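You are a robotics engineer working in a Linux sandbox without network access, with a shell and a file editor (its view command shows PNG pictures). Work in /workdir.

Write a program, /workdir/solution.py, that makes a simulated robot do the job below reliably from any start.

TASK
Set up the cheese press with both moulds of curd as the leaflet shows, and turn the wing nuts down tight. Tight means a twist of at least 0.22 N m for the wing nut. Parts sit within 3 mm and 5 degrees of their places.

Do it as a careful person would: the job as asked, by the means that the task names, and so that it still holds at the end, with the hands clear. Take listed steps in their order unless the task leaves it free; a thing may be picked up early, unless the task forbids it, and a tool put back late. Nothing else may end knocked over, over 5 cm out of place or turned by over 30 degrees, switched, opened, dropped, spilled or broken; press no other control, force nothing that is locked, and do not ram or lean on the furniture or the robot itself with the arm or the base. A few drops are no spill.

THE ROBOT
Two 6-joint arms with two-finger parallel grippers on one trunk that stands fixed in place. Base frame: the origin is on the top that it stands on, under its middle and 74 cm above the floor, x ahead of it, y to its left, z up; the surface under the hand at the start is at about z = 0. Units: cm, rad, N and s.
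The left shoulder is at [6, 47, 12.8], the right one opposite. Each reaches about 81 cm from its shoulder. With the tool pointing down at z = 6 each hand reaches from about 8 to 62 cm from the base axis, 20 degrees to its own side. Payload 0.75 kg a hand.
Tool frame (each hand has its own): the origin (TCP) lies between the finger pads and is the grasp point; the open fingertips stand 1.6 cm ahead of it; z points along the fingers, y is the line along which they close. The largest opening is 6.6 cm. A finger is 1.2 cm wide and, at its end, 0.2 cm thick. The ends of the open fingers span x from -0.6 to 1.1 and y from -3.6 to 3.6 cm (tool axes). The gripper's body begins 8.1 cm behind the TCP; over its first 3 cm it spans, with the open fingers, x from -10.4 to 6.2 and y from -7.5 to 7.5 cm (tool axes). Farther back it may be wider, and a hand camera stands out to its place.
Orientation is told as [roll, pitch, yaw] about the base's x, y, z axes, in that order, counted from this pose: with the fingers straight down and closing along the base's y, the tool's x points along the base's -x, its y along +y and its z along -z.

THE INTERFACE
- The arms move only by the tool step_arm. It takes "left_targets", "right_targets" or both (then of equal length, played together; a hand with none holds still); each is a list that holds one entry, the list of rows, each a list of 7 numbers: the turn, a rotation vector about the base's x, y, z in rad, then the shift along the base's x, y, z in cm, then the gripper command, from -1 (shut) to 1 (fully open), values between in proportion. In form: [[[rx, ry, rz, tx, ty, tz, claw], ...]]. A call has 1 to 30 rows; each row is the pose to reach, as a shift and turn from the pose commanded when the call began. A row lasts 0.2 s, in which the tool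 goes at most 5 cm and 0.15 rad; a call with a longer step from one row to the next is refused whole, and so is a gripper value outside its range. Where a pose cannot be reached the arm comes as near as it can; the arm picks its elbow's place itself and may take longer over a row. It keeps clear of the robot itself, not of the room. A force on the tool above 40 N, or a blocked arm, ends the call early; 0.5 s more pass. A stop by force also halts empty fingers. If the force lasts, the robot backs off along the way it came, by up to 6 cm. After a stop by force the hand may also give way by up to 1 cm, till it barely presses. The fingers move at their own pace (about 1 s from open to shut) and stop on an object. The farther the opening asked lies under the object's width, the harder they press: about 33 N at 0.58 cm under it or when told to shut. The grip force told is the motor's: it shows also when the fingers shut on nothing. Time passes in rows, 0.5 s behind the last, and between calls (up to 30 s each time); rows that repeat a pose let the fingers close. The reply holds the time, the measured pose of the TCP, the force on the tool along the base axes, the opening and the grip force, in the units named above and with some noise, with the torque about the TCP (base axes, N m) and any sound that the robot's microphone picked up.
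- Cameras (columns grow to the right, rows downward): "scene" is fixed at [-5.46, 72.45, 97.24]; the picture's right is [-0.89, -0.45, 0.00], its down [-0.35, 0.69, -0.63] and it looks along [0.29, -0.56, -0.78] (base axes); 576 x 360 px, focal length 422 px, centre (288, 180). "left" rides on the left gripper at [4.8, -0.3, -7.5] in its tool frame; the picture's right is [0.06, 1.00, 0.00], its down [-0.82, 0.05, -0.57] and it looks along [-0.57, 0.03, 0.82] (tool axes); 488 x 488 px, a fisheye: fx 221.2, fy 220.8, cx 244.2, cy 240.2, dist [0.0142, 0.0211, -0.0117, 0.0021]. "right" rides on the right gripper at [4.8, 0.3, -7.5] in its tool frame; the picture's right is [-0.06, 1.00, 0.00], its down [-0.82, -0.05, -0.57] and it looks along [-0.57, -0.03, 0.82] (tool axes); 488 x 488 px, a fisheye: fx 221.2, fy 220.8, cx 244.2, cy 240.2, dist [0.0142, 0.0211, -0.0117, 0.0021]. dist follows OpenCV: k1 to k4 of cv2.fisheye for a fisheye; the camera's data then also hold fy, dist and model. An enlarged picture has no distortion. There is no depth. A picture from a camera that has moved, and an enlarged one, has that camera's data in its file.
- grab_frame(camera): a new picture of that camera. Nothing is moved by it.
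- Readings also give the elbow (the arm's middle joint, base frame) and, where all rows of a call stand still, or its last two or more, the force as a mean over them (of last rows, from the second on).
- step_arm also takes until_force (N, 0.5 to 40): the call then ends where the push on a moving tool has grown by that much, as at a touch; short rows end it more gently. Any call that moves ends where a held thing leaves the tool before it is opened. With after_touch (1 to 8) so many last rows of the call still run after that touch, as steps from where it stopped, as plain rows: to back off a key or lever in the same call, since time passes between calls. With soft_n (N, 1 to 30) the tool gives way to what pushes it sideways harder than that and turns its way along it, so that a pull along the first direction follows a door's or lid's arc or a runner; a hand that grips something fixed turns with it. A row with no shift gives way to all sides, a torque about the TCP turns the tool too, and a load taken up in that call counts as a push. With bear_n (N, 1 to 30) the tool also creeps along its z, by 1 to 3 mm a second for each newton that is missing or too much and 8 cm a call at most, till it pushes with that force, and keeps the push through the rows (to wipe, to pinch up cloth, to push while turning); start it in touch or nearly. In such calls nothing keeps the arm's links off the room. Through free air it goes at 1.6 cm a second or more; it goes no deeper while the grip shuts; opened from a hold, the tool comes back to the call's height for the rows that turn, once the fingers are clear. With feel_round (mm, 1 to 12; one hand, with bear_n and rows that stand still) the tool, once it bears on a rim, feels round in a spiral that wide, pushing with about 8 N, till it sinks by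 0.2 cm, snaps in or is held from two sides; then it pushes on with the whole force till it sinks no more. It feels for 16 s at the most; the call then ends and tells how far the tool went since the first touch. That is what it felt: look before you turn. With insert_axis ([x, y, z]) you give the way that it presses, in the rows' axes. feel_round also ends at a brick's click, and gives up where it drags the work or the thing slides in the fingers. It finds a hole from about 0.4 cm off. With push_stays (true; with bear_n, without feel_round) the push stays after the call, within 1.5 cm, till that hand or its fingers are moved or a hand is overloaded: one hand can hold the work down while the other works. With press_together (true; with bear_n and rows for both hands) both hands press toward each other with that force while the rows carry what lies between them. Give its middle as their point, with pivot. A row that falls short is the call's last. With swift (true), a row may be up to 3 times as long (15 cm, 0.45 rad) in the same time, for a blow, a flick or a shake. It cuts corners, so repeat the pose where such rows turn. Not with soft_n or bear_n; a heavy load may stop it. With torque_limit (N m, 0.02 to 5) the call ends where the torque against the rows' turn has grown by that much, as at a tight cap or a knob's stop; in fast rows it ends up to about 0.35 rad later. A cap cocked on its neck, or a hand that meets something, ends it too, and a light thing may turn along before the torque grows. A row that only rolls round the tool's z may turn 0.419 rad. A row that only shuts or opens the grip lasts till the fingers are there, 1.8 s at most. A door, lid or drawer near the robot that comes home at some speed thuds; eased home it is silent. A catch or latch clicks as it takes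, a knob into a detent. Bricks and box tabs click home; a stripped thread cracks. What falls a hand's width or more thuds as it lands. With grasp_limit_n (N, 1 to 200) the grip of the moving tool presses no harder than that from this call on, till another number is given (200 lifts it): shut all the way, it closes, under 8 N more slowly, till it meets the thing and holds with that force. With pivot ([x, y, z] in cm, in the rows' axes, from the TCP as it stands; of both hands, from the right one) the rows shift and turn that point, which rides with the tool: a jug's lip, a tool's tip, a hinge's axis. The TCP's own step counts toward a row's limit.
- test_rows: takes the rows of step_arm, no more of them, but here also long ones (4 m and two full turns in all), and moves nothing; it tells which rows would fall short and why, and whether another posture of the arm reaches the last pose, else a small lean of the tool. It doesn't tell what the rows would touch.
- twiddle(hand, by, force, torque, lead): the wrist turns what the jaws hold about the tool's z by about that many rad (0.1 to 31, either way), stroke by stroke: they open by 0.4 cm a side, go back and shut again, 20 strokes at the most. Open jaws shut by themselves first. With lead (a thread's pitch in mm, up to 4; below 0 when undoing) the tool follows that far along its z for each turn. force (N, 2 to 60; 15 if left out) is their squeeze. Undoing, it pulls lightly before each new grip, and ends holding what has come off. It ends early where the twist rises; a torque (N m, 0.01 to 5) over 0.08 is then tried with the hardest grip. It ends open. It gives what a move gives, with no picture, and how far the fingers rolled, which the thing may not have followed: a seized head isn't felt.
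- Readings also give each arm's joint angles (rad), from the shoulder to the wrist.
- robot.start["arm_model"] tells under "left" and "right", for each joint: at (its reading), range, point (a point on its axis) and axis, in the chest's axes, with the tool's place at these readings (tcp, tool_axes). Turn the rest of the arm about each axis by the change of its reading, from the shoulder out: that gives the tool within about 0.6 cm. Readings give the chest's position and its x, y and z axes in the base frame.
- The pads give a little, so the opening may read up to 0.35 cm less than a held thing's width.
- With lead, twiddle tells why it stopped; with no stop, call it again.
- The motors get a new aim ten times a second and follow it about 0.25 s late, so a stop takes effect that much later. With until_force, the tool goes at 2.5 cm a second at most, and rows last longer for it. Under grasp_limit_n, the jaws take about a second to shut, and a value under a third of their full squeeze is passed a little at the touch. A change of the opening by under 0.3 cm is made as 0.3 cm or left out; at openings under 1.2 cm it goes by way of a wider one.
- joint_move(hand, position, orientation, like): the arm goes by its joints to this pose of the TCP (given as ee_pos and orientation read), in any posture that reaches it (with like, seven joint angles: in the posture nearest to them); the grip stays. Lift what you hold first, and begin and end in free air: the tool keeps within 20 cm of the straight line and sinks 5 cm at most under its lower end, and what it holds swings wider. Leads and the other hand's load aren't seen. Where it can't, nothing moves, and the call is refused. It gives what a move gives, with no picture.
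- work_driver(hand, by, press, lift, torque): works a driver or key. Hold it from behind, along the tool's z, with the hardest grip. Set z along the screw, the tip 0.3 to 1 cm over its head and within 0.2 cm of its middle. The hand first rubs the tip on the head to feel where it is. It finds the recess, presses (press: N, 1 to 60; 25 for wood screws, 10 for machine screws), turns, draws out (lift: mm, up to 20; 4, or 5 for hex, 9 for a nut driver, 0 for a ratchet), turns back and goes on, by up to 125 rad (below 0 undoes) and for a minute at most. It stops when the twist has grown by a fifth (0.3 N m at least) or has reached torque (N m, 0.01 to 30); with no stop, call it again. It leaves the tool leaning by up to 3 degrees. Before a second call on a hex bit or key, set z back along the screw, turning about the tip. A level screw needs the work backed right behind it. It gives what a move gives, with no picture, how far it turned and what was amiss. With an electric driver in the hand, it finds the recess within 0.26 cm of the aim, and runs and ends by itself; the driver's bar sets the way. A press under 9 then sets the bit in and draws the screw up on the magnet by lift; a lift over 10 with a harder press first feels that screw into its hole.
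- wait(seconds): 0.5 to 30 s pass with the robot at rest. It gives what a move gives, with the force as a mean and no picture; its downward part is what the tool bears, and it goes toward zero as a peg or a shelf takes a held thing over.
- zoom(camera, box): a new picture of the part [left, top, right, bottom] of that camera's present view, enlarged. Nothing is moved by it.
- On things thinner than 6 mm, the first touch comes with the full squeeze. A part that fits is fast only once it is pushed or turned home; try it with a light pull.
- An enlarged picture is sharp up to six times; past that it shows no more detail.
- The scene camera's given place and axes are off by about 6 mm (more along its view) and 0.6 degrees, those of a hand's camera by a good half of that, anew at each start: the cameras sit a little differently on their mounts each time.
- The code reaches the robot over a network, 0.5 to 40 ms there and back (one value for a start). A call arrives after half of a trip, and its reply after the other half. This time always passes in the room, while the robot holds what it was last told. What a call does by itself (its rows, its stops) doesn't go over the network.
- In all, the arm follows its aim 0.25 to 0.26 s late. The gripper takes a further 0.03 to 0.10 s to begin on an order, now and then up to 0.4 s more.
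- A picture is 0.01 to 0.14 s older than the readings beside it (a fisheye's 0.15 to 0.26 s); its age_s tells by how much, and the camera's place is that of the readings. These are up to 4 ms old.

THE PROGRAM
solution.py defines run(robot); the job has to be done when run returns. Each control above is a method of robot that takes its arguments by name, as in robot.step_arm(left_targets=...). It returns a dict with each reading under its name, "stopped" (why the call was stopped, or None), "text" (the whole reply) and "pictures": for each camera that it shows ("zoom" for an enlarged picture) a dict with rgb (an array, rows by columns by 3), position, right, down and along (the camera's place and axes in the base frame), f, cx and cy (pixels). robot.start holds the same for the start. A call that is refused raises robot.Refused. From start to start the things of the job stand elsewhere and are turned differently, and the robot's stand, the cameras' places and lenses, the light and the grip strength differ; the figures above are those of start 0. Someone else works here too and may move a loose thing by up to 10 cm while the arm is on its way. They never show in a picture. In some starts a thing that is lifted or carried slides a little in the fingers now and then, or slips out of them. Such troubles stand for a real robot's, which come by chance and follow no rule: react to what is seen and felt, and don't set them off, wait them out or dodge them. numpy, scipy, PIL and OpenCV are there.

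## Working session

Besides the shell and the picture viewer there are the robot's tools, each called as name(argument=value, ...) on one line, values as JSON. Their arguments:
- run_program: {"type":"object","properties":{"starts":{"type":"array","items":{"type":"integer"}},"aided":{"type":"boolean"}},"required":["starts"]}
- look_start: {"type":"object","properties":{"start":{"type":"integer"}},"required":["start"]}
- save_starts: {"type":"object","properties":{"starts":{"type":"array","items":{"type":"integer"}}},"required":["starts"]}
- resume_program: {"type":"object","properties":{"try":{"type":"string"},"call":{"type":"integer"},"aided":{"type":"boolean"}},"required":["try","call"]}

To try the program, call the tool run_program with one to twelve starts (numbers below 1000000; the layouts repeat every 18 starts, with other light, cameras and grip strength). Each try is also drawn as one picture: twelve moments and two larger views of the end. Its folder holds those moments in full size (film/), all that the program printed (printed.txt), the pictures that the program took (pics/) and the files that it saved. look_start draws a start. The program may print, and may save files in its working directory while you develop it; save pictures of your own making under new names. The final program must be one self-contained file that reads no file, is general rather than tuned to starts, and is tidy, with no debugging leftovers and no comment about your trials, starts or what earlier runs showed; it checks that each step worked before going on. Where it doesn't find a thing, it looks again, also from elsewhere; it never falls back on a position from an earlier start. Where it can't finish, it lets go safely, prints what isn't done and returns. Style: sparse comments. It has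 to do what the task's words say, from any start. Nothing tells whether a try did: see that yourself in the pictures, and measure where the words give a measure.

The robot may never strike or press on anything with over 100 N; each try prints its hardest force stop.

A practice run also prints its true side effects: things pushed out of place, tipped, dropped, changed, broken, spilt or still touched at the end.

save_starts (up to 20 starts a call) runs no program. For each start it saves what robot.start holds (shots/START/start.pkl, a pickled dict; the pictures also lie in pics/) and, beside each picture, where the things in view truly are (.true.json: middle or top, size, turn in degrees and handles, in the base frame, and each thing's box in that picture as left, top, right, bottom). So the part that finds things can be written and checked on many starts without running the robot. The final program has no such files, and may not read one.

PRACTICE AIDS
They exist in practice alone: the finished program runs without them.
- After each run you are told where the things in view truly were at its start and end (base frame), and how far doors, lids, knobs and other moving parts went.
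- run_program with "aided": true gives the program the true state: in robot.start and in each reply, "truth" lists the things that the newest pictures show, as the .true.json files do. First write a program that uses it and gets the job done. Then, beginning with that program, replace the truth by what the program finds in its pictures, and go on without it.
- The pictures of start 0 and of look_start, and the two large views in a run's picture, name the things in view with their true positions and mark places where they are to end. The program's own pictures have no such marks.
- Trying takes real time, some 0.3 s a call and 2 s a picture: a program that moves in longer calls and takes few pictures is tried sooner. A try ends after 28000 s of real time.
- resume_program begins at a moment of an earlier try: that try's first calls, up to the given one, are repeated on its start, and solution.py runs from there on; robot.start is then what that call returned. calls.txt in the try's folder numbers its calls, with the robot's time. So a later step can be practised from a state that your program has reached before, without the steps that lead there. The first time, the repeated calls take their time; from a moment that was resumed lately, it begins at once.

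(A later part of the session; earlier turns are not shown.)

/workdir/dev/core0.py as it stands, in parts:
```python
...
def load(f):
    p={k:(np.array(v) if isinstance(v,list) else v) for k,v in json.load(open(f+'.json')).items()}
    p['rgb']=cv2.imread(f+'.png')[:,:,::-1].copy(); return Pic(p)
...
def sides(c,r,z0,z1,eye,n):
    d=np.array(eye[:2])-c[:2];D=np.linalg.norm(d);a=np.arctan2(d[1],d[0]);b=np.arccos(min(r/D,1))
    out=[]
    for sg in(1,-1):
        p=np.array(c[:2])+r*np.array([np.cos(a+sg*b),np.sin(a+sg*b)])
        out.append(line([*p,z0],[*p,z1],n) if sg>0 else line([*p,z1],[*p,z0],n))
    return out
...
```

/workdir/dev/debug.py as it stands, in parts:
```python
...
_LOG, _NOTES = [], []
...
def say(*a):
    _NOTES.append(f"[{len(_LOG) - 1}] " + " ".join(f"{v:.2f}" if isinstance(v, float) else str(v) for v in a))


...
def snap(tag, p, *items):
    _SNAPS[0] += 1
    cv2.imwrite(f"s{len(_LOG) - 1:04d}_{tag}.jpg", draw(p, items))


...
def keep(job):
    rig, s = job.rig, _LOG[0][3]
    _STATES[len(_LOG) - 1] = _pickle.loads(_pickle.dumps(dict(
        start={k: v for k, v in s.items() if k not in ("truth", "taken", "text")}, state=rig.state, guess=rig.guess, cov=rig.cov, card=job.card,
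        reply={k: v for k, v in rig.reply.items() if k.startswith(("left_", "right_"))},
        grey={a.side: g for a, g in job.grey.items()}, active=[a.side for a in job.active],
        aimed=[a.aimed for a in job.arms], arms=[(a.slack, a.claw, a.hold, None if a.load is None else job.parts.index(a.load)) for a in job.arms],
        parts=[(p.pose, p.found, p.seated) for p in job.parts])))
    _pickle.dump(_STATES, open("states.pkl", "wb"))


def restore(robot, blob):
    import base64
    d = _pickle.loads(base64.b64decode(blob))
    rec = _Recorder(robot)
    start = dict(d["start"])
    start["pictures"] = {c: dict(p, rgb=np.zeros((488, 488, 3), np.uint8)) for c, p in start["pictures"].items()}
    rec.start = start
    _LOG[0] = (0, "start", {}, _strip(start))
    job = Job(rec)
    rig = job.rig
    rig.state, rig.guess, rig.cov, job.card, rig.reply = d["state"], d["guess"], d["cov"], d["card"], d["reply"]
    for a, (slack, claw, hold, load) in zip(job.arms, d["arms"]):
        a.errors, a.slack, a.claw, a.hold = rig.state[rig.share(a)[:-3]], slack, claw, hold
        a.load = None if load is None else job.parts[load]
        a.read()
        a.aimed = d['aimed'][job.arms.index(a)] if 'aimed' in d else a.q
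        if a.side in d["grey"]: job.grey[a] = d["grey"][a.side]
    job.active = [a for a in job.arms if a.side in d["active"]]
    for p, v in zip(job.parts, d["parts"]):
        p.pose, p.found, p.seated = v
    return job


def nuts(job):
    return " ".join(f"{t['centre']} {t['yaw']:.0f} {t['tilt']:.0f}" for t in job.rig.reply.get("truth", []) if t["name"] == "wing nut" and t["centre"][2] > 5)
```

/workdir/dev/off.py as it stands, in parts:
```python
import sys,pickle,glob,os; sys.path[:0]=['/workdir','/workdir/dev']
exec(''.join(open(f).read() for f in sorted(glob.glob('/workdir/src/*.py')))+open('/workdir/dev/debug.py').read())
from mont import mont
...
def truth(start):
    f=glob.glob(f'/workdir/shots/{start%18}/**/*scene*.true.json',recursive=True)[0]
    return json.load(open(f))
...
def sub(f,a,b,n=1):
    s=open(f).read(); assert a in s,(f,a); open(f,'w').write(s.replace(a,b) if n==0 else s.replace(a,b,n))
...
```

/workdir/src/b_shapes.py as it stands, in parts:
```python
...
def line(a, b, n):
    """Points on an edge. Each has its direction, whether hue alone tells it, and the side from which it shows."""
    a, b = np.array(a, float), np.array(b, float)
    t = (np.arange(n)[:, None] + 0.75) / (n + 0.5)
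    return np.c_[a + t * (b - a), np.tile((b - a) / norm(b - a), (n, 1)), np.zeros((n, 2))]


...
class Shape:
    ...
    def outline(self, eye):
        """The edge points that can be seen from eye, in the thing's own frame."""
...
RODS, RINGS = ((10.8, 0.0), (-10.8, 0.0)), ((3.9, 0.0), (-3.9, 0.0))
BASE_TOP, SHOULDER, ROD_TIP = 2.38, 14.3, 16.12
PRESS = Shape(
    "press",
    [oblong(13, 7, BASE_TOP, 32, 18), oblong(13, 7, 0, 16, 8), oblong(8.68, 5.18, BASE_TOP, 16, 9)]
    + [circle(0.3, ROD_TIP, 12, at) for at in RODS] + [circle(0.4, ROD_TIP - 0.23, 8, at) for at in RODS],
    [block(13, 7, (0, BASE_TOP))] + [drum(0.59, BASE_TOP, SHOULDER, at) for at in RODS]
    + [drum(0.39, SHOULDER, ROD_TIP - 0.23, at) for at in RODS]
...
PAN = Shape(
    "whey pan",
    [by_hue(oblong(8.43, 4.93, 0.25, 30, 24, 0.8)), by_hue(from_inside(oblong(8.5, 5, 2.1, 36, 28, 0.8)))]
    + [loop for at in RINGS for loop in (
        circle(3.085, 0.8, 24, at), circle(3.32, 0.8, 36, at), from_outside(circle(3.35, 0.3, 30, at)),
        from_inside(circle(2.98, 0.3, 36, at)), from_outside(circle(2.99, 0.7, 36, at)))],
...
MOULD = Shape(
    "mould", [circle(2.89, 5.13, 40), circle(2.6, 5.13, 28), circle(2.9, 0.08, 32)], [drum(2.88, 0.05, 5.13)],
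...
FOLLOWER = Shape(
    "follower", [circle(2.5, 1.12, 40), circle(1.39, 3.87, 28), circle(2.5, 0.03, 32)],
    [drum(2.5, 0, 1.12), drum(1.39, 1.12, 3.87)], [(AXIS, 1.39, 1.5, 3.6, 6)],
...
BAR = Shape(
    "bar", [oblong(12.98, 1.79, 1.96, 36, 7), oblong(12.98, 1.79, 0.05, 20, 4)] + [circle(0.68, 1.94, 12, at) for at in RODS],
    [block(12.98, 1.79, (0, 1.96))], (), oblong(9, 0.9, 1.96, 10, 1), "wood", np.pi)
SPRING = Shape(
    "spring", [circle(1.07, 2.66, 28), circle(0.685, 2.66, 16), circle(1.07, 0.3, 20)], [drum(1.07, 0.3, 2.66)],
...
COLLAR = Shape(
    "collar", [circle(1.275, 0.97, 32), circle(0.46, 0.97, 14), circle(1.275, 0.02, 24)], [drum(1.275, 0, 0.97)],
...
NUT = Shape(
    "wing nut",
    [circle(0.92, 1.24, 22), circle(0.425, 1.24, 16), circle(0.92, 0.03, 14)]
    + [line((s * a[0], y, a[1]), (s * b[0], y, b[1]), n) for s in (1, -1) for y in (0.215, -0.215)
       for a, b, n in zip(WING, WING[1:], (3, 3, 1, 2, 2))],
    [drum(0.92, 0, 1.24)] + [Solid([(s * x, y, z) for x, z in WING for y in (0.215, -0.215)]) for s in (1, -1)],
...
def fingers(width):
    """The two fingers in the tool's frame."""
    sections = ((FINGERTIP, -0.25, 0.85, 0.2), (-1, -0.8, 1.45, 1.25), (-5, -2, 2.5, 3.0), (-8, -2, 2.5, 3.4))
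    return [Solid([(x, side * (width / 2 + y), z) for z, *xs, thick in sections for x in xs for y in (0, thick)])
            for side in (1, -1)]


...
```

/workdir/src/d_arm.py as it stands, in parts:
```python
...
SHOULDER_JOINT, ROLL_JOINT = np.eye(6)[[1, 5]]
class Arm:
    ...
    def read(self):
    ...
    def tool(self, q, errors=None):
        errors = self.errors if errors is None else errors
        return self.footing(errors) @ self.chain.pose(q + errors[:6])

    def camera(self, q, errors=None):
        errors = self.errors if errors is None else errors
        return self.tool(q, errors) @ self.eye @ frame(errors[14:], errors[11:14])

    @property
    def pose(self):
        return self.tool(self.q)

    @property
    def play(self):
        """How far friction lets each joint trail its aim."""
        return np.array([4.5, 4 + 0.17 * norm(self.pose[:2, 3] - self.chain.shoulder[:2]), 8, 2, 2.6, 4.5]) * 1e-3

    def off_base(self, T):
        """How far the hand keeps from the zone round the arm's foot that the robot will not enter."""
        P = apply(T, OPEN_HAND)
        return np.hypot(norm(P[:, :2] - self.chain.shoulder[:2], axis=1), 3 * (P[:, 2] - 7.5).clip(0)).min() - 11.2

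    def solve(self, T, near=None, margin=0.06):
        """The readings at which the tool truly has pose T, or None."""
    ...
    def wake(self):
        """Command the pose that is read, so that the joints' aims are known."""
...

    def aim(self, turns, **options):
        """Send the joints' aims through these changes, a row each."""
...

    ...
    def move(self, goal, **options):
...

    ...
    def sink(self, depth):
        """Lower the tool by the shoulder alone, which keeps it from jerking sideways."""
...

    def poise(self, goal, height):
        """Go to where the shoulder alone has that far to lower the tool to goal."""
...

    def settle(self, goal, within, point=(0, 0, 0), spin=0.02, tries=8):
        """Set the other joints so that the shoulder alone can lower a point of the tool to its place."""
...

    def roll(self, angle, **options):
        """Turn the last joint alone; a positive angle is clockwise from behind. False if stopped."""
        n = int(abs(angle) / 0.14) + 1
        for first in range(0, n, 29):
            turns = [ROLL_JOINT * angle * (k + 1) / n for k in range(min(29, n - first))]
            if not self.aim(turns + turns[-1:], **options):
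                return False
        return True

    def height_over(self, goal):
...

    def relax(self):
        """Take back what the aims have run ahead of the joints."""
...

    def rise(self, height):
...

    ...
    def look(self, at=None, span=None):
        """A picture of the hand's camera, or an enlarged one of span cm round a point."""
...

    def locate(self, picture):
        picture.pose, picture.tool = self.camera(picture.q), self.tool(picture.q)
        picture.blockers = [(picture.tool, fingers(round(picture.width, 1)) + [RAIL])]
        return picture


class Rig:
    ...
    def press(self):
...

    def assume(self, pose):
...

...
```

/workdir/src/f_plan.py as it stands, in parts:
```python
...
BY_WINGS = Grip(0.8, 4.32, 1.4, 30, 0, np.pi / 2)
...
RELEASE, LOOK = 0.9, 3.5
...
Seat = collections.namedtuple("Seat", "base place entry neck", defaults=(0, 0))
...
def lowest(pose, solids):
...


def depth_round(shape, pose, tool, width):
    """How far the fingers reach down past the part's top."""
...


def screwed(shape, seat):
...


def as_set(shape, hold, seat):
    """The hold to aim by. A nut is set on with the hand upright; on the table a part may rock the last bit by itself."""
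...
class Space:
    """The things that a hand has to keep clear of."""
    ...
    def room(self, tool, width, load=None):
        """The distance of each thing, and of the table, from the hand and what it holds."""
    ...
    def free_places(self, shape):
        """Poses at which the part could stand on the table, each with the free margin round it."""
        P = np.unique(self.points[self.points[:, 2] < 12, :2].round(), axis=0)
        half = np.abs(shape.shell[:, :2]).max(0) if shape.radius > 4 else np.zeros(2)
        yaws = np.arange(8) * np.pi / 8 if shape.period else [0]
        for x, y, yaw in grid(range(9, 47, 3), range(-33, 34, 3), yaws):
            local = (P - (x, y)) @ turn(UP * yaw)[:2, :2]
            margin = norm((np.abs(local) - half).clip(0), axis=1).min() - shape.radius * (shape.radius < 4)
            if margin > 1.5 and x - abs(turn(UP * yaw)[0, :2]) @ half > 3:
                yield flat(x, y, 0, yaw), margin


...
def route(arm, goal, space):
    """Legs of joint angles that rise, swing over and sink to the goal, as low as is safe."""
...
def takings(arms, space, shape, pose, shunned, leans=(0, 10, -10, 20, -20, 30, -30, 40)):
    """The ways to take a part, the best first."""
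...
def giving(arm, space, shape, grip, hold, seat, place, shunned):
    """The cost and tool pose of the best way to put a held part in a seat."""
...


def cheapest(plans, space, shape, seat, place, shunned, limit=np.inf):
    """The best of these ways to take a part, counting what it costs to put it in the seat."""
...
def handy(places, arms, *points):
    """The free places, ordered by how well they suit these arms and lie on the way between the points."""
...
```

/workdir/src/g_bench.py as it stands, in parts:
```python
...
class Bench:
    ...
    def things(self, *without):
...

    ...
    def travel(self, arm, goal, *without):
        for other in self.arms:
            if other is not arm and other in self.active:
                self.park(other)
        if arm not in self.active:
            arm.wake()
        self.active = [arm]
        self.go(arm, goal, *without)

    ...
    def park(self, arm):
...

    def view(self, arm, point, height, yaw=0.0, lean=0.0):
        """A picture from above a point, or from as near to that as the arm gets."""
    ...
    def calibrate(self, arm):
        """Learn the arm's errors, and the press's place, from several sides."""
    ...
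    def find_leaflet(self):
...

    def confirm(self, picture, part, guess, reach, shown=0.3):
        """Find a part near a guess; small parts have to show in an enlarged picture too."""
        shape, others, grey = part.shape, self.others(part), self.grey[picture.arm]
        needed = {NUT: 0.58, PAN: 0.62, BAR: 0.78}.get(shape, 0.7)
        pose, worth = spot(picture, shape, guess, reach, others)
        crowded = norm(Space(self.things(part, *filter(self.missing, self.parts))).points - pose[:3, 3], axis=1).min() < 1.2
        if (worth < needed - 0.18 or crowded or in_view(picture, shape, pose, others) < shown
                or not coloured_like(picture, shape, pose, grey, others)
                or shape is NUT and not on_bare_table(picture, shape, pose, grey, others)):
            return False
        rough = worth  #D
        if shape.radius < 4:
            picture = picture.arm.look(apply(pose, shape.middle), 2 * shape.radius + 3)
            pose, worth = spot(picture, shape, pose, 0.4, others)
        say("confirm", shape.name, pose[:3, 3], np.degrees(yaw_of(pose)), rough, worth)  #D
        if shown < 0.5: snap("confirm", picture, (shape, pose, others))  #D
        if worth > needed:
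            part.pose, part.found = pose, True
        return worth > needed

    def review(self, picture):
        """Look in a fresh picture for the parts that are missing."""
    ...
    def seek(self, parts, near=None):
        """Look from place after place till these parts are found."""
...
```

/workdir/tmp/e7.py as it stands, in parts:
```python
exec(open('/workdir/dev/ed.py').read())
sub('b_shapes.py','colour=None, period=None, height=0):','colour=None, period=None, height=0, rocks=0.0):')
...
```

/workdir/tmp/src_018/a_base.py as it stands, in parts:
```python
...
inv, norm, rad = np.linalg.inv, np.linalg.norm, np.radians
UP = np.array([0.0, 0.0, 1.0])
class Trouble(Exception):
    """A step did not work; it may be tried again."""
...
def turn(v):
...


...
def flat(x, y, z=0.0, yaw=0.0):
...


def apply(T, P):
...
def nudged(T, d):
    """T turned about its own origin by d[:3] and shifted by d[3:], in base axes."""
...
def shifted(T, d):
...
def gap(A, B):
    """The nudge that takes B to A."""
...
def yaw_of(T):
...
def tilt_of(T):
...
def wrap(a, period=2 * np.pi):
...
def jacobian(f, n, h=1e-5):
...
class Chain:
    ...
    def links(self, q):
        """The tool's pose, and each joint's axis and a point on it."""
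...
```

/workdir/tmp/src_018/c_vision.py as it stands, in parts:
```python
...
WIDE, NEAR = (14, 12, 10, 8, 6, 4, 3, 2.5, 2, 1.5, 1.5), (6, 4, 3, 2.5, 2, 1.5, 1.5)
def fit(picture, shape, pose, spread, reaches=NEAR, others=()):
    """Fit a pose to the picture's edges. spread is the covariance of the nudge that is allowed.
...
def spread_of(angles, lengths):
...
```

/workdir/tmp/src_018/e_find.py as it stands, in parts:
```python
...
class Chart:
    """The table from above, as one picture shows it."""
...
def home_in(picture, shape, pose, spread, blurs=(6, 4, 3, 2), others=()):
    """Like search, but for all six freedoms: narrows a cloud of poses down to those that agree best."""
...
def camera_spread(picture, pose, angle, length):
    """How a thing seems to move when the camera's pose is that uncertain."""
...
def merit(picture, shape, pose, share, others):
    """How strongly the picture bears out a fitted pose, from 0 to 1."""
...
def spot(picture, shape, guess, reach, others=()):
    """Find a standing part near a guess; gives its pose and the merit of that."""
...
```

```bash
cd /workdir && wc -l src/*.py && grep -n "def off_base\|def rise\|rocks\|OPEN_HAND\|astray" src/*.py | cut -c1-150 && grep -n "    def " src/h_job.py
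```

```text
  136 src/a_base.py
  199 src/b_shapes.py
  135 src/c_vision.py
  262 src/d_arm.py
  152 src/e_find.py
  198 src/f_plan.py
  173 src/g_bench.py
  328 src/h_job.py
 1583 total
src/b_shapes.py:86:    def __init__(self, name, edges, solids, sides=(), skin=None, colour=None, period=None, height=0, rocks=0.0):
src/b_shapes.py:89:        self.colour, self.period, self.rocks = colour, period, rocks
src/b_shapes.py:136:    [(AXIS, 2.9, 0.5, 4.7, 8)], circle(0.9, 5.13, 10), "curd", rocks=0.35)
src/b_shapes.py:141:    np.vstack([circle(0.8, 3.87, 8), circle(2, 1.12, 12)]), "wood", rocks=0.65)
src/b_shapes.py:149:    [(AXIS, 1.07, 0.5, 2.45, 8)], np.vstack([circle(0.87, 2.66, 8), circle(1.08, 1.5, 16)]), "red", rocks=0.2)
src/b_shapes.py:153:    [(AXIS, 1.275, 0, 0.97, 2)], np.vstack([circle(0.87, 0.97, 8), circle(1.28, 0.5, 16)]), "brass", rocks=0.7)
src/b_shapes.py:162:    [(AXIS, 0.92, 0, 1.24, 2)], circle(0.68, 1.24, 10), "grey", np.pi, rocks=0.4)
src/b_shapes.py:190:OPEN_HAND = np.vstack([solid.shell(1.5) for solid in HAND[:4] + fingers(6.6)])
src/d_arm.py:54:    def off_base(self, T):
src/d_arm.py:56:        P = apply(T, OPEN_HAND)
src/d_arm.py:182:    def rise(self, height):
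src/f_plan.py:42:    spare = lean if screwed(shape, seat) else min(shape.rocks, lean - rad(30)) if seat.base is None else 0
src/g_bench.py:8:        self.found = self.seated = self.astray = False
17:    def __init__(self, robot):
21:    def place_of(self, seat):
24:    def choose(self, part, seat):
49:    def approach(self, part, seat):
75:    def feel_load(self, arm):
98:    def lose(self, arm):
102:    def take(self, part, chosen):
124:    def sight_seat(self, arm, seat):
144:    def descend(self, arm, goal, neck, near):
157:    def line_up(self, arm, goal, seat):
166:    def lower(self, arm, goal, seat):
181:    def start_thread(self, arm, goal, seat):
202:    def tighten(self, arm):
219:    def run_down(self, arm):
237:    def vantage(self, arm, hover):
241:        def seen(T):
251:    def give(self, chosen, seat):
275:    def let_go(self, arm, entry):
287:    def install(self, shape, seat):
308:    def work(self):
```

```bash
cd /workdir && cat > src/h_job.py <<'E'


# ---------------------------------------------------------------- the job

TIGHT, ROLL_FRICTION, REGRIP_COST = 0.22, 0.07, 3.0


def nearest_turn(pose, period, like):
    """The pose turned about its axis, as far as its symmetry lets it, to be like another."""
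    angle = yaw_of(inv(pose) @ like)
    return pose @ flat(0, 0, 0, angle - (wrap(angle, period) if period else 0))


class Job(Bench):
    def __init__(self, robot):
        super().__init__(robot)
        self.shunned = []

    def place_of(self, seat):
        return (np.eye(4) if seat.base is None else self.rig.press if seat.base is PRESS else seat.base.pose) @ seat.place

    def choose(self, part, seat):
        """A way to take the part, and where to bring it: to its seat, or to a place where it is taken anew."""
        shape, target, shunned = part.shape, self.place_of(seat), self.shunned
        space = Space(self.things(part))
        plans = takings(self.arms, space, shape, part.pose, shunned)
        best, stop = cheapest(plans, space, shape, seat, target, shunned), seat
        places = list(space.free_places(shape)) if plans and best.cost > plans[0].cost + REGRIP_COST + 1 else []
        for first, second in itertools.product(self.arms, self.arms):
            own = [p for p in plans if p.arm is first]
            for place in handy(places, {first, second}, part.pose[:3, 3], target[:3, 3])[:4] if own else ():
                limit = best.cost - REGRIP_COST
                onward = cheapest(takings([second], space, shape, place, shunned, (0, 15, -15)),
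                                  space, shape, seat, target, shunned, limit - own[0].cost)
                if onward.arm is not None:
                    there = cheapest(own, space, shape, Seat(None, place), place, shunned, limit - onward.cost)
                    if there.arm is not None:
                        best, stop = there._replace(cost=there.cost + onward.cost + REGRIP_COST), Seat(None, place)
        if best.arm is None:
            raise Trouble(f"no hand can bring the {shape.name} to its place")
        return best, stop

    def approach(self, part, seat):
        """Bring an open hand over the part and see it from close by."""
        shape, known = part.shape, part.pose
        chosen, stop = self.choose(part, seat)
        arm, width = chosen.arm, chosen.grip.width + chosen.grip.spare
        say("plan", shape.name, arm.side, chosen.cost, chosen.grip.width, "lean", 180 - np.degrees(tilt_of(chosen.hold)), f"relay {stop.place[:2, 3]}" * (stop is not seat), chosen.take[:3, 3])  #D
        try:
            self.travel(arm, shifted(chosen.take, UP * (depth_round(shape, known, chosen.take, width) + LOOK - 1)))
        except Trouble:
            self.shunned.append((arm, chosen.take))
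            raise
        if abs(arm.width - width) > 0.25:
            arm.grip(width)
        self.recheck(arm.look(), part)
        seen = nearest_turn(part.pose, shape.period, chosen.take @ chosen.hold)
        if not part.found or norm(gap(seen, chosen.take @ chosen.hold) * (5, 5, 5, 1, 1, 1)) > 1.8:
            raise Trouble(f"the {shape.name} is not where it was")
        take = seen @ inv(chosen.hold)
        take = shifted(take, UP * max(0, 0.1 - lowest(take, fingers(round(width, 1)))))
        return chosen._replace(take=take, hold=inv(take) @ seen), stop

    def take(self, part, chosen):
        arm, grip = chosen.arm, chosen.grip
        depth = depth_round(part.shape, part.pose, chosen.take, arm.width)
        arm.move(shifted(chosen.take, UP * (depth + 1.5)), speed=1.5)
        for z in np.linspace(depth + 0.6, 1.2, int(depth / 1.2) + 1):
            arm.move(shifted(chosen.take, UP * z), speed=0.6)
        arm.poise(chosen.take, 0.45)
        arm.settle(chosen.take, 0.08, tries=3)
        for _ in range(3):
            if arm.height_over(chosen.take) > 0.08:
                arm.sink(arm.height_over(chosen.take))
        miss = gap(arm.pose, chosen.take)[3:]
        say("take", miss)  #D
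        if norm(miss[:2]) > 0.45 or miss[2] > 0.4:
            self.shunned.append((arm, chosen.take))
            arm.relax()
            arm.rise(depth + 2)
            raise Trouble(f"the fingers did not get round the {part.shape.name}")
        hold = inv(arm.pose) @ chosen.take @ chosen.hold
        hold[1, 3] = chosen.hold[1, 3]
        arm.grip(0, grip.force)
        arm.load, arm.grasp, arm.hold, part.pose, part.astray = part, grip, hold, None, True
        arm.rise(2.2)
        self.feel_load(arm)

    def feel_load(self, arm):
        """See how the part lies in the fingers now."""
        shape = arm.load.shape
        if not arm.holds:
            raise Trouble(f"the {shape.name} slipped out of the fingers")
        guess = arm.pose @ arm.hold
        picture = arm.look_at(shape, guess)
        axes = np.kron(np.eye(2), picture.tool[:3, :3])
        spin = 0.01 if not shape.period else 8 if shape is NUT and arm.grasp is not BY_WINGS else 2
        pivot = jacobian(lambda d: gap(nudged(picture.tool, axes @ d) @ arm.hold, guess), 6)[1]
        spread = pivot @ spread_of((1, 3, spin), (0.25, 0.08, 0.25)) @ pivot.T
        pose, _, share, n = fit(picture, shape, guess, spread, WIDE)
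        worth = merit(picture, shape, pose, share, ())
        if worth < 0.7:
            start = home_in(picture, shape, guess, 6 * spread, np.array((6, 4, 3, 2)) * picture.focal[0] / 221)
            other, _, share, n = fit(picture, shape, start, 3 * spread, WIDE)
            pose, worth = max((pose, worth), (other, merit(picture, shape, other, share, ())), key=lambda f: f[1])
        say("hold", shape.name, arm.width, worth, n, np.degrees(gap(inv(picture.tool) @ pose, arm.hold)[:3]), gap(inv(picture.tool) @ pose, arm.hold)[3:])  #D
        snap("hold", picture, (shape, pose))  #D
        if worth < 0.45 or abs(arm.width - arm.grasp.width) > 0.5:
            raise Trouble(f"the {shape.name} does not lie well in the fingers")
        arm.hold = inv(picture.tool) @ pose

    def sight_seat(self, arm, seat, closely=None):
        """The seat's pose as this hand's camera sees it from here."""
        if seat.base is None:
            return seat.place
        shape, pose = (PRESS, self.rig.press) if seat.base is PRESS else (seat.base.shape, seat.base.pose)
        others, picture = self.others(seat.base), arm.look()
        spread = camera_spread(picture, pose, 0.5, 0.25) + (0 if shape is PRESS else spread_of(0.5, 0.1))
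        pose, cov, share, n = fit(picture, shape, pose, spread, WIDE[3:], others)
        say("seat", shape.name, share, n, (pose @ seat.place - self.place_of(seat))[:3, 3])  #D
        snap("seat", picture, (shape, pose, others))  #D
        if share < 0.45:
            raise Trouble(f"the {shape.name} was not seen clearly")
        if closely:
            picture = arm.look(apply(pose @ seat.place, UP * seat.entry), closely)
            closer, _, share, n = fit(picture, shape, pose, 2 * cov + spread_of(0.1, 0.04), WIDE[3:], others)
            say(" close", share, n, (closer @ seat.place - pose @ seat.place)[:3, 3])  #D
            snap("close", picture, (shape, closer, others))  #D
            pose = closer if share > 0.5 else pose
        return pose @ seat.place

    def vantage(self, arm, hover):
        """A pose near hover from which a large load hides little of the press."""
        lens, space, shape = self.rig.lenses[arm.side], Space(self.things()), arm.load.shape

        def seen(T):
            q = arm.solve(T)
            if q is None or space.room(T, arm.width, (shape, arm.hold)).min() < 1.5:
                return -1
            lens.pose = arm.camera(q)
            return len(lens.outline(PRESS, self.rig.press, [(T @ arm.hold, shape.solids), *self.others(PRESS)]))

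        aside = [shifted(hover, self.rig.press[:3, 1] * y + UP * z) for z in (0, 3) for y in (5, -5)]
        return max([hover] + aside, key=seen)

    def line_up(self, arm, goal, seat):
        """Hold the part just over the mouth of its seat."""
        shape, entry = arm.load.shape, shifted(goal, UP * seat.entry)
        arm.move(shifted(entry, UP * 1.8), speed=1.5)
        arm.poise(entry, 0.75)
        if seat.base is not None:
            arm.settle(entry, 0.045, arm.hold[:3, 3], 0.05 / shape.radius if shape.radius > 4 else 0.03)
        arm.strain = np.zeros(6)

    def descend(self, arm, goal, neck, near):
        """Go down till the part rests; above the neck it is steered, below that it is left to be guided."""
        behind = 0.0
        while -0.3 < (height := arm.height_over(goal)) and behind < (0.8 if height > near else 0.3):
            drop = np.clip(height / 2, 0.25, 0.55)
            T = shifted(goal, UP * (height - drop)) if 0 < neck < height else shifted(arm.pose, -UP * drop)
            going = arm.move(T, speed=0.3)
            behind = max(0.0, behind + drop + arm.height_over(goal) - height)
            say("  down", behind, apply(arm.pose, arm.hold[:3, 3]) - apply(goal, arm.hold[:3, 3]), arm.force, arm.stopped or "")  #D
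            if not going:
                break
        return arm.height_over(goal) < near

    def lower(self, arm, goal, seat):
        """Bring the part down into its seat, feeling for it if need be; True if it got there."""
        foot = arm.hold[:3, 3]  #D
        self.line_up(arm, goal, seat)
        arm.sink(arm.height_over(goal) - max(0, seat.entry - 0.25))
        say("entry", seat.entry, np.degrees(gap(arm.pose, goal)[:3]), apply(arm.pose, foot) - apply(goal, foot), arm.force)  #D
        near = min(0.6, seat.entry / 2) or 0.6
        for _ in range(2):
            if self.descend(arm, goal, seat.neck, near) or seat.base is None or not arm.holds:
                return True
            arm.relax()
            arm.aim([np.zeros(6)] * 2, bear_n=8, feel_round=4, insert_axis=[0, 0, -1])
            say("felt", arm.stopped, apply(arm.pose, foot) - apply(goal, foot), arm.force)  #D
        return arm.height_over(goal) < near

    def start_thread(self, arm, goal, seat):
        """Set the nut on the rod and turn it; True if a pull then shows that the thread holds it."""
        foot = arm.hold[:3, 3]  #D
        self.line_up(arm, goal, seat)
        for _ in range(7):
            arm.sink(0.35)
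            say("  sink", apply(arm.pose, foot) - apply(goal, foot), arm.force, arm.strain * 1e3, nuts(self))  #D
            if arm.strain[1] > 0.011 or arm.height_over(goal) < 0:
                break
        arm.roll(2.8 - arm.q[5], torque_limit=0.15)
        say("first", arm.q[5], apply(arm.pose, foot) - apply(goal, foot), arm.force, arm.torque, arm.stopped or "", nuts(self))  #D
        arm.relax()
        height = arm.height_over(goal)
        arm.sink(-0.5)
        arm.sink(-0.4)
        say("pull", arm.height_over(goal) - height, arm.force, arm.width, nuts(self))  #D
        return arm.holds and arm.height_over(goal) < height + 0.3

    def give(self, arm, seat):
        """Carry the part to its seat and put it in, still holding it."""
        shape = arm.load.shape
        for _ in range(6):
            planned = arm.hold
            T = giving(arm, Space(self.things()), shape, arm.grasp, planned, seat, self.place_of(seat), self.shunned)[1]
            if T is None:
                break
            hover = shifted(T, UP * (seat.entry + LOOK))
            large = shape.radius > 4
            self.travel(arm, self.vantage(arm, hover) if large and seat.base is PRESS else hover)
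            self.feel_load(arm)
            if norm(gap(arm.hold, planned) * (8, 8, 8, 1, 1, 1)) > 0.6:
                continue
            hold = as_set(shape, arm.hold, seat)
            place = self.sight_seat(arm, seat, None if large else 2 * shape.radius + 3)
            goal = nearest_turn(place, None if screwed(shape, seat) else shape.period, T @ hold) @ inv(hold)
            if large:
                arm.move(shifted(goal, UP * (seat.entry + LOOK)), speed=2)
            done = (self.start_thread if screwed(shape, seat) else self.lower)(arm, goal, seat)
            arm.relax()
            if done and arm.holds:
                return
            arm.rise(seat.entry + 1.5 - arm.height_over(goal))
            self.feel_load(arm)
        raise Trouble(f"the {shape.name} did not go into its place")

    def let_go(self, arm, seat):
        part, width = arm.load, arm.grasp.width + RELEASE
        part.pose, arm.load = arm.pose @ arm.hold, None
        arm.grip(width)
        arm.rise(max(seat.entry + 1, depth_round(part.shape, part.pose, arm.pose, width) + 2))
        if seat.base is None:
            part.pose = flat(*part.pose[:2, 3], 0, yaw_of(part.pose))

    def tighten(self, arm):
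        """Creep on with the hardest grip till that is about to slip; gives the greatest twist that was reached."""
        arm.grip(0, 200)
        width, twists = arm.width, [0.0]
        for _ in range(18):
            arm.aim([ROLL_JOINT * 0.03] * 3)
            twists.append(arm.torque[2])
            steady = np.convolve(twists, (0.5, 0.5), "valid")
            say("  creep", "%.3f %.3f" % (arm.q[5], (arm.aimed - arm.q)[5]), arm.width, arm.torque[2], nuts(self))  #D
            if steady[-1] > 0.36 or steady[-1] < steady.max() - 0.04 > 0.2 or arm.width < width - 0.07:
                break
        arm.aim([ROLL_JOINT * (arm.q - arm.aimed)] * 2)
        return steady.max() - ROLL_FRICTION

    def find_wings(self, arm):
        """Turn the open hand to the wings of the nut between its fingers."""
        arm.grip(6.6)
        guess = arm.pose @ arm.hold
        pose, worth = spot(arm.look_at(NUT, guess), NUT, flat(*guess[:3, 3], yaw_of(guess)), 0.3)
        say("wings", worth, np.degrees(wrap(yaw_of(guess) - yaw_of(pose), np.pi)))  #D
        if worth < 0.5:
            raise Trouble("the wing nut is not on its rod")
        arm.roll(wrap(arm.q[5] + yaw_of(guess) - yaw_of(pose), np.pi) - arm.q[5])

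    def run_down(self, arm):
        """Turn the nut on, half a turn at a time, till it is tight."""
        turned = 0.0
        for _ in range(26):
            arm.grip(6.6)
            if arm.q[5] > 0.4:
                arm.roll(-np.pi)
            start = arm.q[5]
            arm.grip(0, 20)
            if abs(arm.width - BY_WINGS.width) > 0.15:
                self.find_wings(arm)
                continue
            free = arm.roll(2 - start, 0.14 if turned < 6.5 * np.pi else 0.055, torque_limit=0.12)
            turned += arm.q[5] - start
            say("stroke", turned / np.pi, arm.pose[:3, 3], arm.width, arm.torque[2], arm.force, nuts(self))  #D
            if not free and self.tighten(arm) > TIGHT:
                return
        raise Trouble("the wing nut did not get tight")

    def sits_right(self, arm, part, seat):
        """Compare the part with its seat in fresh pictures; a shallow seat is looked at from two sides."""
        shape, offset = part.shape, inv(self.place_of(seat)) @ part.pose
        shallow, cov = shape in (PAN, MOULD), spread_of((3, 3, 2 if shape.period else 0.01), 0.3)
        for yaw in (-2.2 * arm.sign, 0) if shallow else (None,):
            if shallow:
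                self.view(arm, part.pose[:3, 3] - 11 * turn(UP * yaw)[:, 0], 15, yaw)
            place = self.sight_seat(arm, seat) if shallow else self.place_of(seat)
            picture, others = arm.look_at(shape, place @ offset), self.others(part)
            pose, cov, share, n = fit(picture, shape, place @ offset, cov + spread_of((0.2, 0.2, 0.01), 0.04), WIDE[3:], others)
            offset = inv(place) @ pose
            say("placed", shape.name, share, n, np.degrees(gap(pose, place)[:2]), offset[:3, 3], truly(self, part))  #D
            snap("placed", picture, (shape, pose, others))  #D
        part.pose = self.place_of(seat) @ offset
        return True

    def recover(self):
        """Put down what a hand holds, or note that it is gone."""
        for arm in self.arms:
            part = arm.load
            if part is not None and arm.holds:
                space = Space(self.things())
                for place in handy(space.free_places(part.shape), [arm], arm.pose[:3, 3], arm.pose[:3, 3])[:20]:
                    seat = Seat(None, place)
                    T = giving(arm, space, part.shape, arm.grasp, arm.hold, seat, place, ())[1]
                    if T is not None:
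                        self.travel(arm, shifted(T, UP * LOOK))
                        self.lower(arm, T, seat)
                        arm.relax()
                        self.let_go(arm, seat)
                        break
                else:
                    raise Trouble(f"there is no place to put the {part.shape.name} down")
            elif part is not None:
                part.pose, part.found, arm.load = flat(*apply(arm.pose, arm.hold[:3, 3])[:2]), False, None

    def install(self, shape, seat):
        part = min((p for p in self.parts if p.shape is shape and not p.seated),
                   key=lambda p: norm(p.pose[:2, 3] - self.place_of(seat)[:2, 3]))
        for _ in range(12):
            self.seek([part], part.pose[:3, 3])
            try:
                chosen, stop = self.approach(part, seat)
                self.take(part, chosen)
                self.give(chosen.arm, stop)
                if screwed(shape, stop):
                    self.run_down(chosen.arm)
                self.let_go(chosen.arm, stop)
                if stop is seat and self.sits_right(chosen.arm, part, seat):
                    part.seated = True
                    keep(self)  #D
                    return part
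            except Trouble as trouble:
                say("trouble", trouble)  #D
                self.recover()
                keep(self)  #D
        raise Trouble(f"the {shape.name} could not be put in its place")

    def work(self):
        for arm in self.arms:
            arm.wake()
            self.park(arm)
        for arm in self.arms[::-1]:
            self.calibrate(arm)
        self.find_leaflet()
        self.seek(self.parts)
        keep(self)  #D
        pan = self.install(PAN, Seat(PRESS, flat(0, 0, 1.8), BASE_TOP - 1.8))
        rings = sorted(RINGS, key=lambda at: apply(pan.pose, (*at, 0))[1])
        moulds = [self.install(MOULD, Seat(pan, flat(*at, 0.4), 0.4)) for at in rings]
        for mould in moulds:
            self.install(FOLLOWER, Seat(mould, flat(0, 0, 3), 2.2))
        self.install(BAR, Seat(PRESS, flat(0, 0, 9.2), ROD_TIP - 9.2, SHOULDER - 9.2))
        for shape, z in ((SPRING, 11.2), (COLLAR, 14.3), (NUT, 15.3)):
            for at in RODS:
                self.install(shape, Seat(PRESS, flat(*at, z), ROD_TIP - z, SHOULDER - z))
        for arm in list(self.active):
            self.park(arm)
E
cat > tmp/e8.py <<'E'
exec(open('/workdir/dev/ed.py').read())
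sub('f_plan.py','yaws = np.arange(8) * np.pi / 8 if shape.period else [0]','yaws = np.arange(0, 3.1, np.pi / (8 if half.any() else 2)) if shape.period else [0]')
sub('d_arm.py','''    def roll(self, angle, **options):''','''    def roll(self, angle, step=0.14, **options):''')
sub('d_arm.py','n = int(abs(angle) / 0.14) + 1','n = int(abs(angle) / step) + 1')
sub('d_arm.py','''    @property
    def play(self):''','''    @property
    def holds(self):
        return self.width > 0.1

    @property
    def play(self):''')
sub('d_arm.py','''    def locate(self, picture):''','''    def look_at(self, shape, pose):
        near = 2 * shape.radius * self.rig.lenses[self.side].focal[0] / norm(pose[:3, 3] - self.camera(self.q)[:3, 3]) > 230
        return self.look() if near and shape.radius > 4 else self.look(apply(pose, shape.middle), 2 * shape.radius + 2)

    def locate(self, picture):''')
sub('g_bench.py','''        if arm not in self.active:
            arm.wake()''','''        if arm not in self.active or np.abs(arm.aimed - arm.q).max() > 0.07:
            arm.wake()''')
sub('g_bench.py','''            part.pose, part.found = pose, True
        return worth > needed
''','''            part.pose, part.found = flat(*pose[:2, 3], np.clip(pose[2, 3], -0.15, 0.15), yaw_of(pose)), True
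        return worth > needed

    def recheck(self, picture, part):
        """See from close by that a part is still there, else look round for it."""
        self.grey.setdefault(picture.arm, Chart(picture, 0, self.others()).grey)
        if not self.confirm(picture, part, part.pose, 1.2):
            part.found = False
            self.review(picture)
''')
E
python tmp/e8.py && python - <<'E'
s=open('/workdir/dev/debug.py').read()
s=s.replace("arms=[(a.slack, a.claw, a.hold, None if a.load is None else job.parts.index(a.load)) for a in job.arms],","arms=[(a.slack, a.claw, a.hold, None if a.load is None else job.parts.index(a.load)) for a in job.arms],\n        astray=[p.astray for p in job.parts],")
s=s.replace("        p.pose, p.found, p.seated = v\n","        p.pose, p.found, p.seated = v\n        p.astray = d['astray'][job.parts.index(p)] if 'astray' in d else False\n")
s+='''

def truly(job, part, pose=None):
    pose = part.pose if pose is None else pose
    c = apply(pose, part.shape.middle)
    T = [t for e in _LOG[-3:] for t in e[3].get("truth", []) if part.shape.name in t["name"] and (part.shape is COLLAR) == ("collar" in t["name"])]
    if not T:
        return ""
    t = min(T[::-1], key=lambda t: norm(t["centre"] - c))
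    return f"true {t['centre']} y{t['yaw']:.0f} t{t['tilt']:.0f}"
'''
open('/workdir/dev/debug.py','w').write(s)
E
./build.sh && cat > dev/t20.py <<'E'
# offline planning check on the true layouts
exec(open('/workdir/dev/off.py').read())
import time
NAMES={'whey pan':PAN,'press bar':BAR,'follower':FOLLOWER,'cheese mould':MOULD,'press spring':SPRING,'spring collar':COLLAR,'wing nut':NUT}
PRESSES={0:(25,0),1:(30,10),2:(30,0),3:(25,0),4:(25,-5),5:(30,0),6:(30,0),7:(25,-5),8:(20,0),9:(25,0),10:(22,0),11:(30,10),12:(30,0)}
def world(s):
    class R: start=pickle.load(open(f'/workdir/shots/{s}/start.pkl','rb'))
    job=Job(R)
    if s not in PRESSES:
        try: PRESSES[s]=tuple(pickle.load(open(f'/workdir/runs/008_start{108+s}/views.pkl','rb'))[0][-3:-1])
        except Exception: PRESSES[s]=(22,-5)
    job.rig.assume(flat(*PRESSES[s],0,np.pi/2))
    for t in truth(s)['things']:
        T=flat(*t['centre'][:2],0,rad(t['yaw']))
        if t['name']=='leaflet': job.card=T
        if t['name'] in NAMES:
            p=next(p for p in job.parts if p.shape is NAMES[t['name']] and p.pose is None); p.pose,p.found=T,True
    return job
def sim(job,shape,seat):
    part=min((p for p in job.parts if p.shape is shape and not p.seated and p.pose is not None),key=lambda p:norm(p.pose[:2,3]-job.place_of(seat)[:2,3]),default=None)
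    if part is None: return None,'unseen'
    out=''
    for _ in range(3):
        t=time.time()
        c,stop=job.choose(part,seat); arm=c.arm
        arm.q=arm.solve(shifted(c.take,UP*2),margin=0); arm.load,arm.hold,arm.width,part.pose=part,c.hold,c.grip.width,None
        sp=Space(job.things())
        T=giving(arm,sp,shape,c.grip,c.hold,stop,job.place_of(stop),[])[1]
        H=shifted(T,UP*(stop.entry+LOOK))
        if shape.radius>4 and stop.base is PRESS: H=job.vantage(arm,H)
        legs=route(arm,arm.solve(H,margin=.03),sp)
        out+=f"{arm.side[0]}{c.cost:.0f}"+(f"/{180-np.degrees(tilt_of(c.hold)):.0f}" if tilt_of(c.hold)<3.1 else '')+('h' if shape is NUT and c.grip is not BY_WINGS else '')+(f"[{time.time()-t:.0f}s]" if time.time()-t>6 else '')+('>' if stop is not seat else '')
        part.pose,arm.load=T@c.hold,None
        if stop is seat: part.seated=True; return part,out
    return part,out+'LOOP'
if __name__=='__main__':
  for s in map(int,sys.argv[1:]):
    job=world(s); line=[]
    def inst(shape,seat):
        try: p,o=sim(job,shape,seat)
        except Trouble as t: p,o=None,str(t)
        line.append(shape.name[:2]+':'+o); return p
    pan=inst(PAN,Seat(PRESS,flat(0,0,1.8),.58))
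    ms=[inst(MOULD,Seat(pan,flat(*at,.4),.4)) for at in sorted(RINGS,key=lambda at:apply(pan.pose,(*at,0))[1])]
    for m in ms:
        if m: inst(FOLLOWER,Seat(m,flat(0,0,3),2.2))
    inst(BAR,Seat(PRESS,flat(0,0,9.2),ROD_TIP-9.2))
    for shape,z in ((SPRING,11.2),(COLLAR,14.3),(NUT,15.3)):
        for at in RODS: inst(shape,Seat(PRESS,flat(*at,z),ROD_TIP-z))
    print(s,' '.join(line),flush=True)
E
export OMP_NUM_THREADS=1; (python dev/t20.py 0 1 2 3 4 5 6 7 8 > tmp/o1 2>&1 & python dev/t20.py 9 10 11 12 13 14 15 16 17 > tmp/o2 2>&1; wait); cat tmp/o1 tmp/o2
```

```text
1743 solution.py
Traceback (most recent call last):
  File "/workdir/dev/t20.py", line 43, in <module>
    pan=inst(PAN,Seat(PRESS,flat(0,0,1.8),.58))
  File "/workdir/dev/t20.py", line 40, in inst
    try: p,o=sim(job,shape,seat)
             ~~~^^^^^^^^^^^^^^^^
  File "/workdir/dev/t20.py", line 30, in sim
    if shape.radius>4 and stop.base is PRESS: H=job.vantage(arm,H)
                                                ~~~~~~~~~~~^^^^^^^
  File "<string>", line 1414, in vantage
  File "<string>", line 1411, in seen
  File "<string>", line 382, in outline
  File "<string>", line 239, in outline
TypeError: 'list' object is not callable
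Traceback (most recent call last):
  File "/workdir/dev/t20.py", line 43, in <module>
    pan=inst(PAN,Seat(PRESS,flat(0,0,1.8),.58))
  File "/workdir/dev/t20.py", line 40, in inst
    try: p,o=sim(job,shape,seat)
             ~~~^^^^^^^^^^^^^^^^
  File "/workdir/dev/t20.py", line 30, in sim
    if shape.radius>4 and stop.base is PRESS: H=job.vantage(arm,H)
                                                ~~~~~~~~~~~^^^^^^^
  File "<string>", line 1414, in vantage
  File "<string>", line 1411, in seen
  File "<string>", line 382, in outline
  File "<string>", line 239, in outline
TypeError: 'list' object is not callable
```

```bash
cd /workdir && sed -i 's/line=\[\]/outs=[]/; s/line.append/outs.append/; s/join(line)/join(outs)/' dev/t20.py && export OMP_NUM_THREADS=1; (python dev/t20.py 0 1 2 3 4 5 6 7 8 > tmp/o1 2>&1 & python dev/t20.py 9 10 11 12 13 14 15 16 17 > tmp/o2 2>&1; wait); cat tmp/o1 tmp/o2
```

```text
0 wh:l3 mo:l2 mo:l1 fo:l4 fo:l4 ba:r1 sp:r6/30[13s] sp:r1 co:l5/20[25s] co:r2 wi:r18/20h>l7/10[13s]>l1 wi:r2
1 wh:l3 mo:l1 mo:l2 fo:l4 fo:l4 ba:r9/10>l3/10 sp:l2[7s] sp:r3/10 co:l4/20 co:r3/10 wi:r5[8s]>l2 wi:r2
2 wh:l3 mo:l2/10 mo:l2 fo:l4/10[10s] fo:l4 ba:r2/10 sp:l4/10 sp:r3/10 co:r6[17s]>l2[10s] co:r2 wi:r8/10h>l2 wi:r1
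3 wh:l3 mo:l1 mo:l1 fo:l4 fo:l4 ba:r1 sp:r7/30[14s] sp:r2 co:r8/30[14s] co:r2 wi:r18/20h[9s]>l7/10[14s]>l1 wi:r1
Traceback (most recent call last):
  File "/workdir/dev/t20.py", line 44, in <module>
    ms=[inst(MOULD,Seat(pan,flat(*at,.4),.4)) for at in sorted(RINGS,key=lambda at:apply(pan.pose,(*at,0))[1])]
                                                        ~~~~~~^^^^^^^^^^^^^^^^^^^^^^^^^^^^^^^^^^^^^^^^^^^^^^^^
  File "/workdir/dev/t20.py", line 44, in <lambda>
    ms=[inst(MOULD,Seat(pan,flat(*at,.4),.4)) for at in sorted(RINGS,key=lambda at:apply(pan.pose,(*at,0))[1])]
                                                                                         ^^^^^^^^
AttributeError: 'NoneType' object has no attribute 'pose'
9 wh:l3 mo:l1 mo:l1 fo:l4 fo:l4 ba:r1 sp:r7/30[18s] sp:r1 co:r7/30[26s] co:r2 wi:r14/10h[6s]>l7[13s] wi:r1
10 wh:l3 mo:l1 mo:l1 fo:l5[10s] fo:l4 ba:r1 sp:r7/30[11s] sp:r1 co:r5/20[10s] co:r2 wi:no hand can bring the wing nut to its place wi:r7/10h>r1
11 wh:l3 mo:l1 mo:l1 fo:l3 fo:l4 ba:r7>l2 sp:l3 sp:r2/10 co:l2 co:r3/10 wi:r6[11s]>l2 wi:r2
12 wh:l3 mo:l2/10 mo:l2 fo:l4/10[10s] fo:l4 ba:r2/10 sp:l3/10 sp:r2 co:r6[31s]>l2[10s] co:r2 wi:r8/10h[6s]>l2 wi:r1
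13 wh:l3 mo:l2/10 mo:l2 fo:l5/10[12s] fo:l4 ba:r1 sp:r3/10 sp:r2 co:r3/10 co:r2 wi:no hand can bring the wing nut to its place wi:r7/10h[6s]>r1
14 wh:l3 mo:l1 mo:l1 fo:l4 fo:l4 ba:r2/10 sp:l4/20[10s] sp:r2[6s] co:l7/30[25s] co:r2 wi:r16/10h>l7/10[13s]>l1 wi:r1
15 wh:l3 mo:l1 mo:l1 fo:l4 fo:l4 ba:r6/10>l1 sp:l2[7s] sp:r2/10 co:l2 co:r3/10 wi:r6>l2 wi:r2
Traceback (most recent call last):
  File "/workdir/dev/t20.py", line 44, in <module>
    ms=[inst(MOULD,Seat(pan,flat(*at,.4),.4)) for at in sorted(RINGS,key=lambda at:apply(pan.pose,(*at,0))[1])]
                                                        ~~~~~~^^^^^^^^^^^^^^^^^^^^^^^^^^^^^^^^^^^^^^^^^^^^^^^^
  File "/workdir/dev/t20.py", line 44, in <lambda>
    ms=[inst(MOULD,Seat(pan,flat(*at,.4),.4)) for at in sorted(RINGS,key=lambda at:apply(pan.pose,(*at,0))[1])]
                                                                                         ^^^^^^^^
AttributeError: 'NoneType' object has no attribute 'pose'
```

```bash
cd /workdir && python - <<'E'
exec(open('dev/t20.py').read().split("if __name__")[0])
job=world(0); c=job.arms[1].chain
np.set_printoptions(precision=3)
print(c.at); print(np.c_[c.points,c.axes]); 
T,ax,pt=c.links(np.zeros(6)); print(T); print(np.c_[pt,ax])
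for s in range(18):
    print(s,[(t['centre'][:2],round(float(norm(np.array(t['centre'][:2])-(6,-47))),1), round(float(np.degrees(wrap(rad(t['yaw'])-np.arctan2(t['centre'][1]+47,t['centre'][0]-6),np.pi))))) for t in truth(s)['things'] if norm(np.array(t['centre'][:2])-(6,-47))<18], [(t['name'],t['centre'][:2]) for t in truth(s)['things'] if norm(np.array(t['centre'][:2])-(6,47))<19])
E
```

```text
[ 0.    -0.333  1.588 -0.     1.903 -0.006]
[[  6.    -47.     -4.8     0.      0.      1.   ]
 [  6.    -47.      0.     -0.      1.      0.   ]
 [  1.83  -47.     30.3    -0.      1.      0.   ]
 [ 20.84  -46.99   36.5     0.951   0.      0.31 ]
 [ 30.35  -46.99   39.61   -0.      1.     -0.   ]
 [ 30.18  -46.99   29.13   -0.016  -0.     -1.   ]]
[[  1.     -0.001  -0.001  11.936]
 [  0.001   1.      0.    -47.003]
 [  0.001  -0.      1.     92.793]
 [  0.      0.      0.      1.   ]]
[[  5.99  -47.      8.01    0.      0.      1.   ]
 [  5.99  -47.     12.81   -0.      1.      0.   ]
 [ 11.948 -46.998  42.81   -0.      1.     -0.   ]
 [ 11.951 -46.996  62.805   0.     -0.      1.   ]
 [ 11.944 -46.999  72.811  -0.      1.      0.   ]
 [ 11.942 -46.996  83.292   0.      0.      1.   ]]
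0 [([14.4, -35.8], 14.0, 42), ([20.9, -42.4], 15.6, 75)] [('follower', [21.6, 46.3])]
1 [] [('follower', [23.6, 49.1])]
2 [([13.4, -36.3], 13.0, 36)] []
3 [([4.9, -32.8], 14.2, 26), ([20.6, -41.7], 15.5, -86)] []
4 [([9.3, -30.9], 16.4, 26), ([23.2, -43.4], 17.6, -88)] [('follower', [21.8, 39.2])]
5 [([20.9, -41.8], 15.8, 51)] []
6 [([18.9, -36.8], 16.4, 33)] []
7 [([7.2, -32.6], 14.4, 8)] [('follower', [21.9, 38.0])]
8 [([4.9, -33.4], 13.6, 14), ([18.3, -36.4], 16.2, 65)] [('follower', [22.3, 43.8])]
9 [([12.5, -31.7], 16.6, 12)] []
10 [([8.6, -31.9], 15.3, -1), ([17.8, -39.0], 14.3, 31)] [('follower', [16.6, 37.9])]
11 [] []
12 [([10.1, -32.8], 14.8, 6)] [('follower', [20.7, 39.6])]
13 [([2.2, -34.6], 13.0, 26)] [('follower', [13.1, 32.1])]
14 [([9.2, -30.1], 17.2, -10)] [('follower', [21.8, 38.3])]
15 [] []
16 [([20.9, -40.2], 16.4, 77), ([13.4, -34.0], 15.0, 36)] []
17 [] [('follower', [21.5, 46.8])]
```

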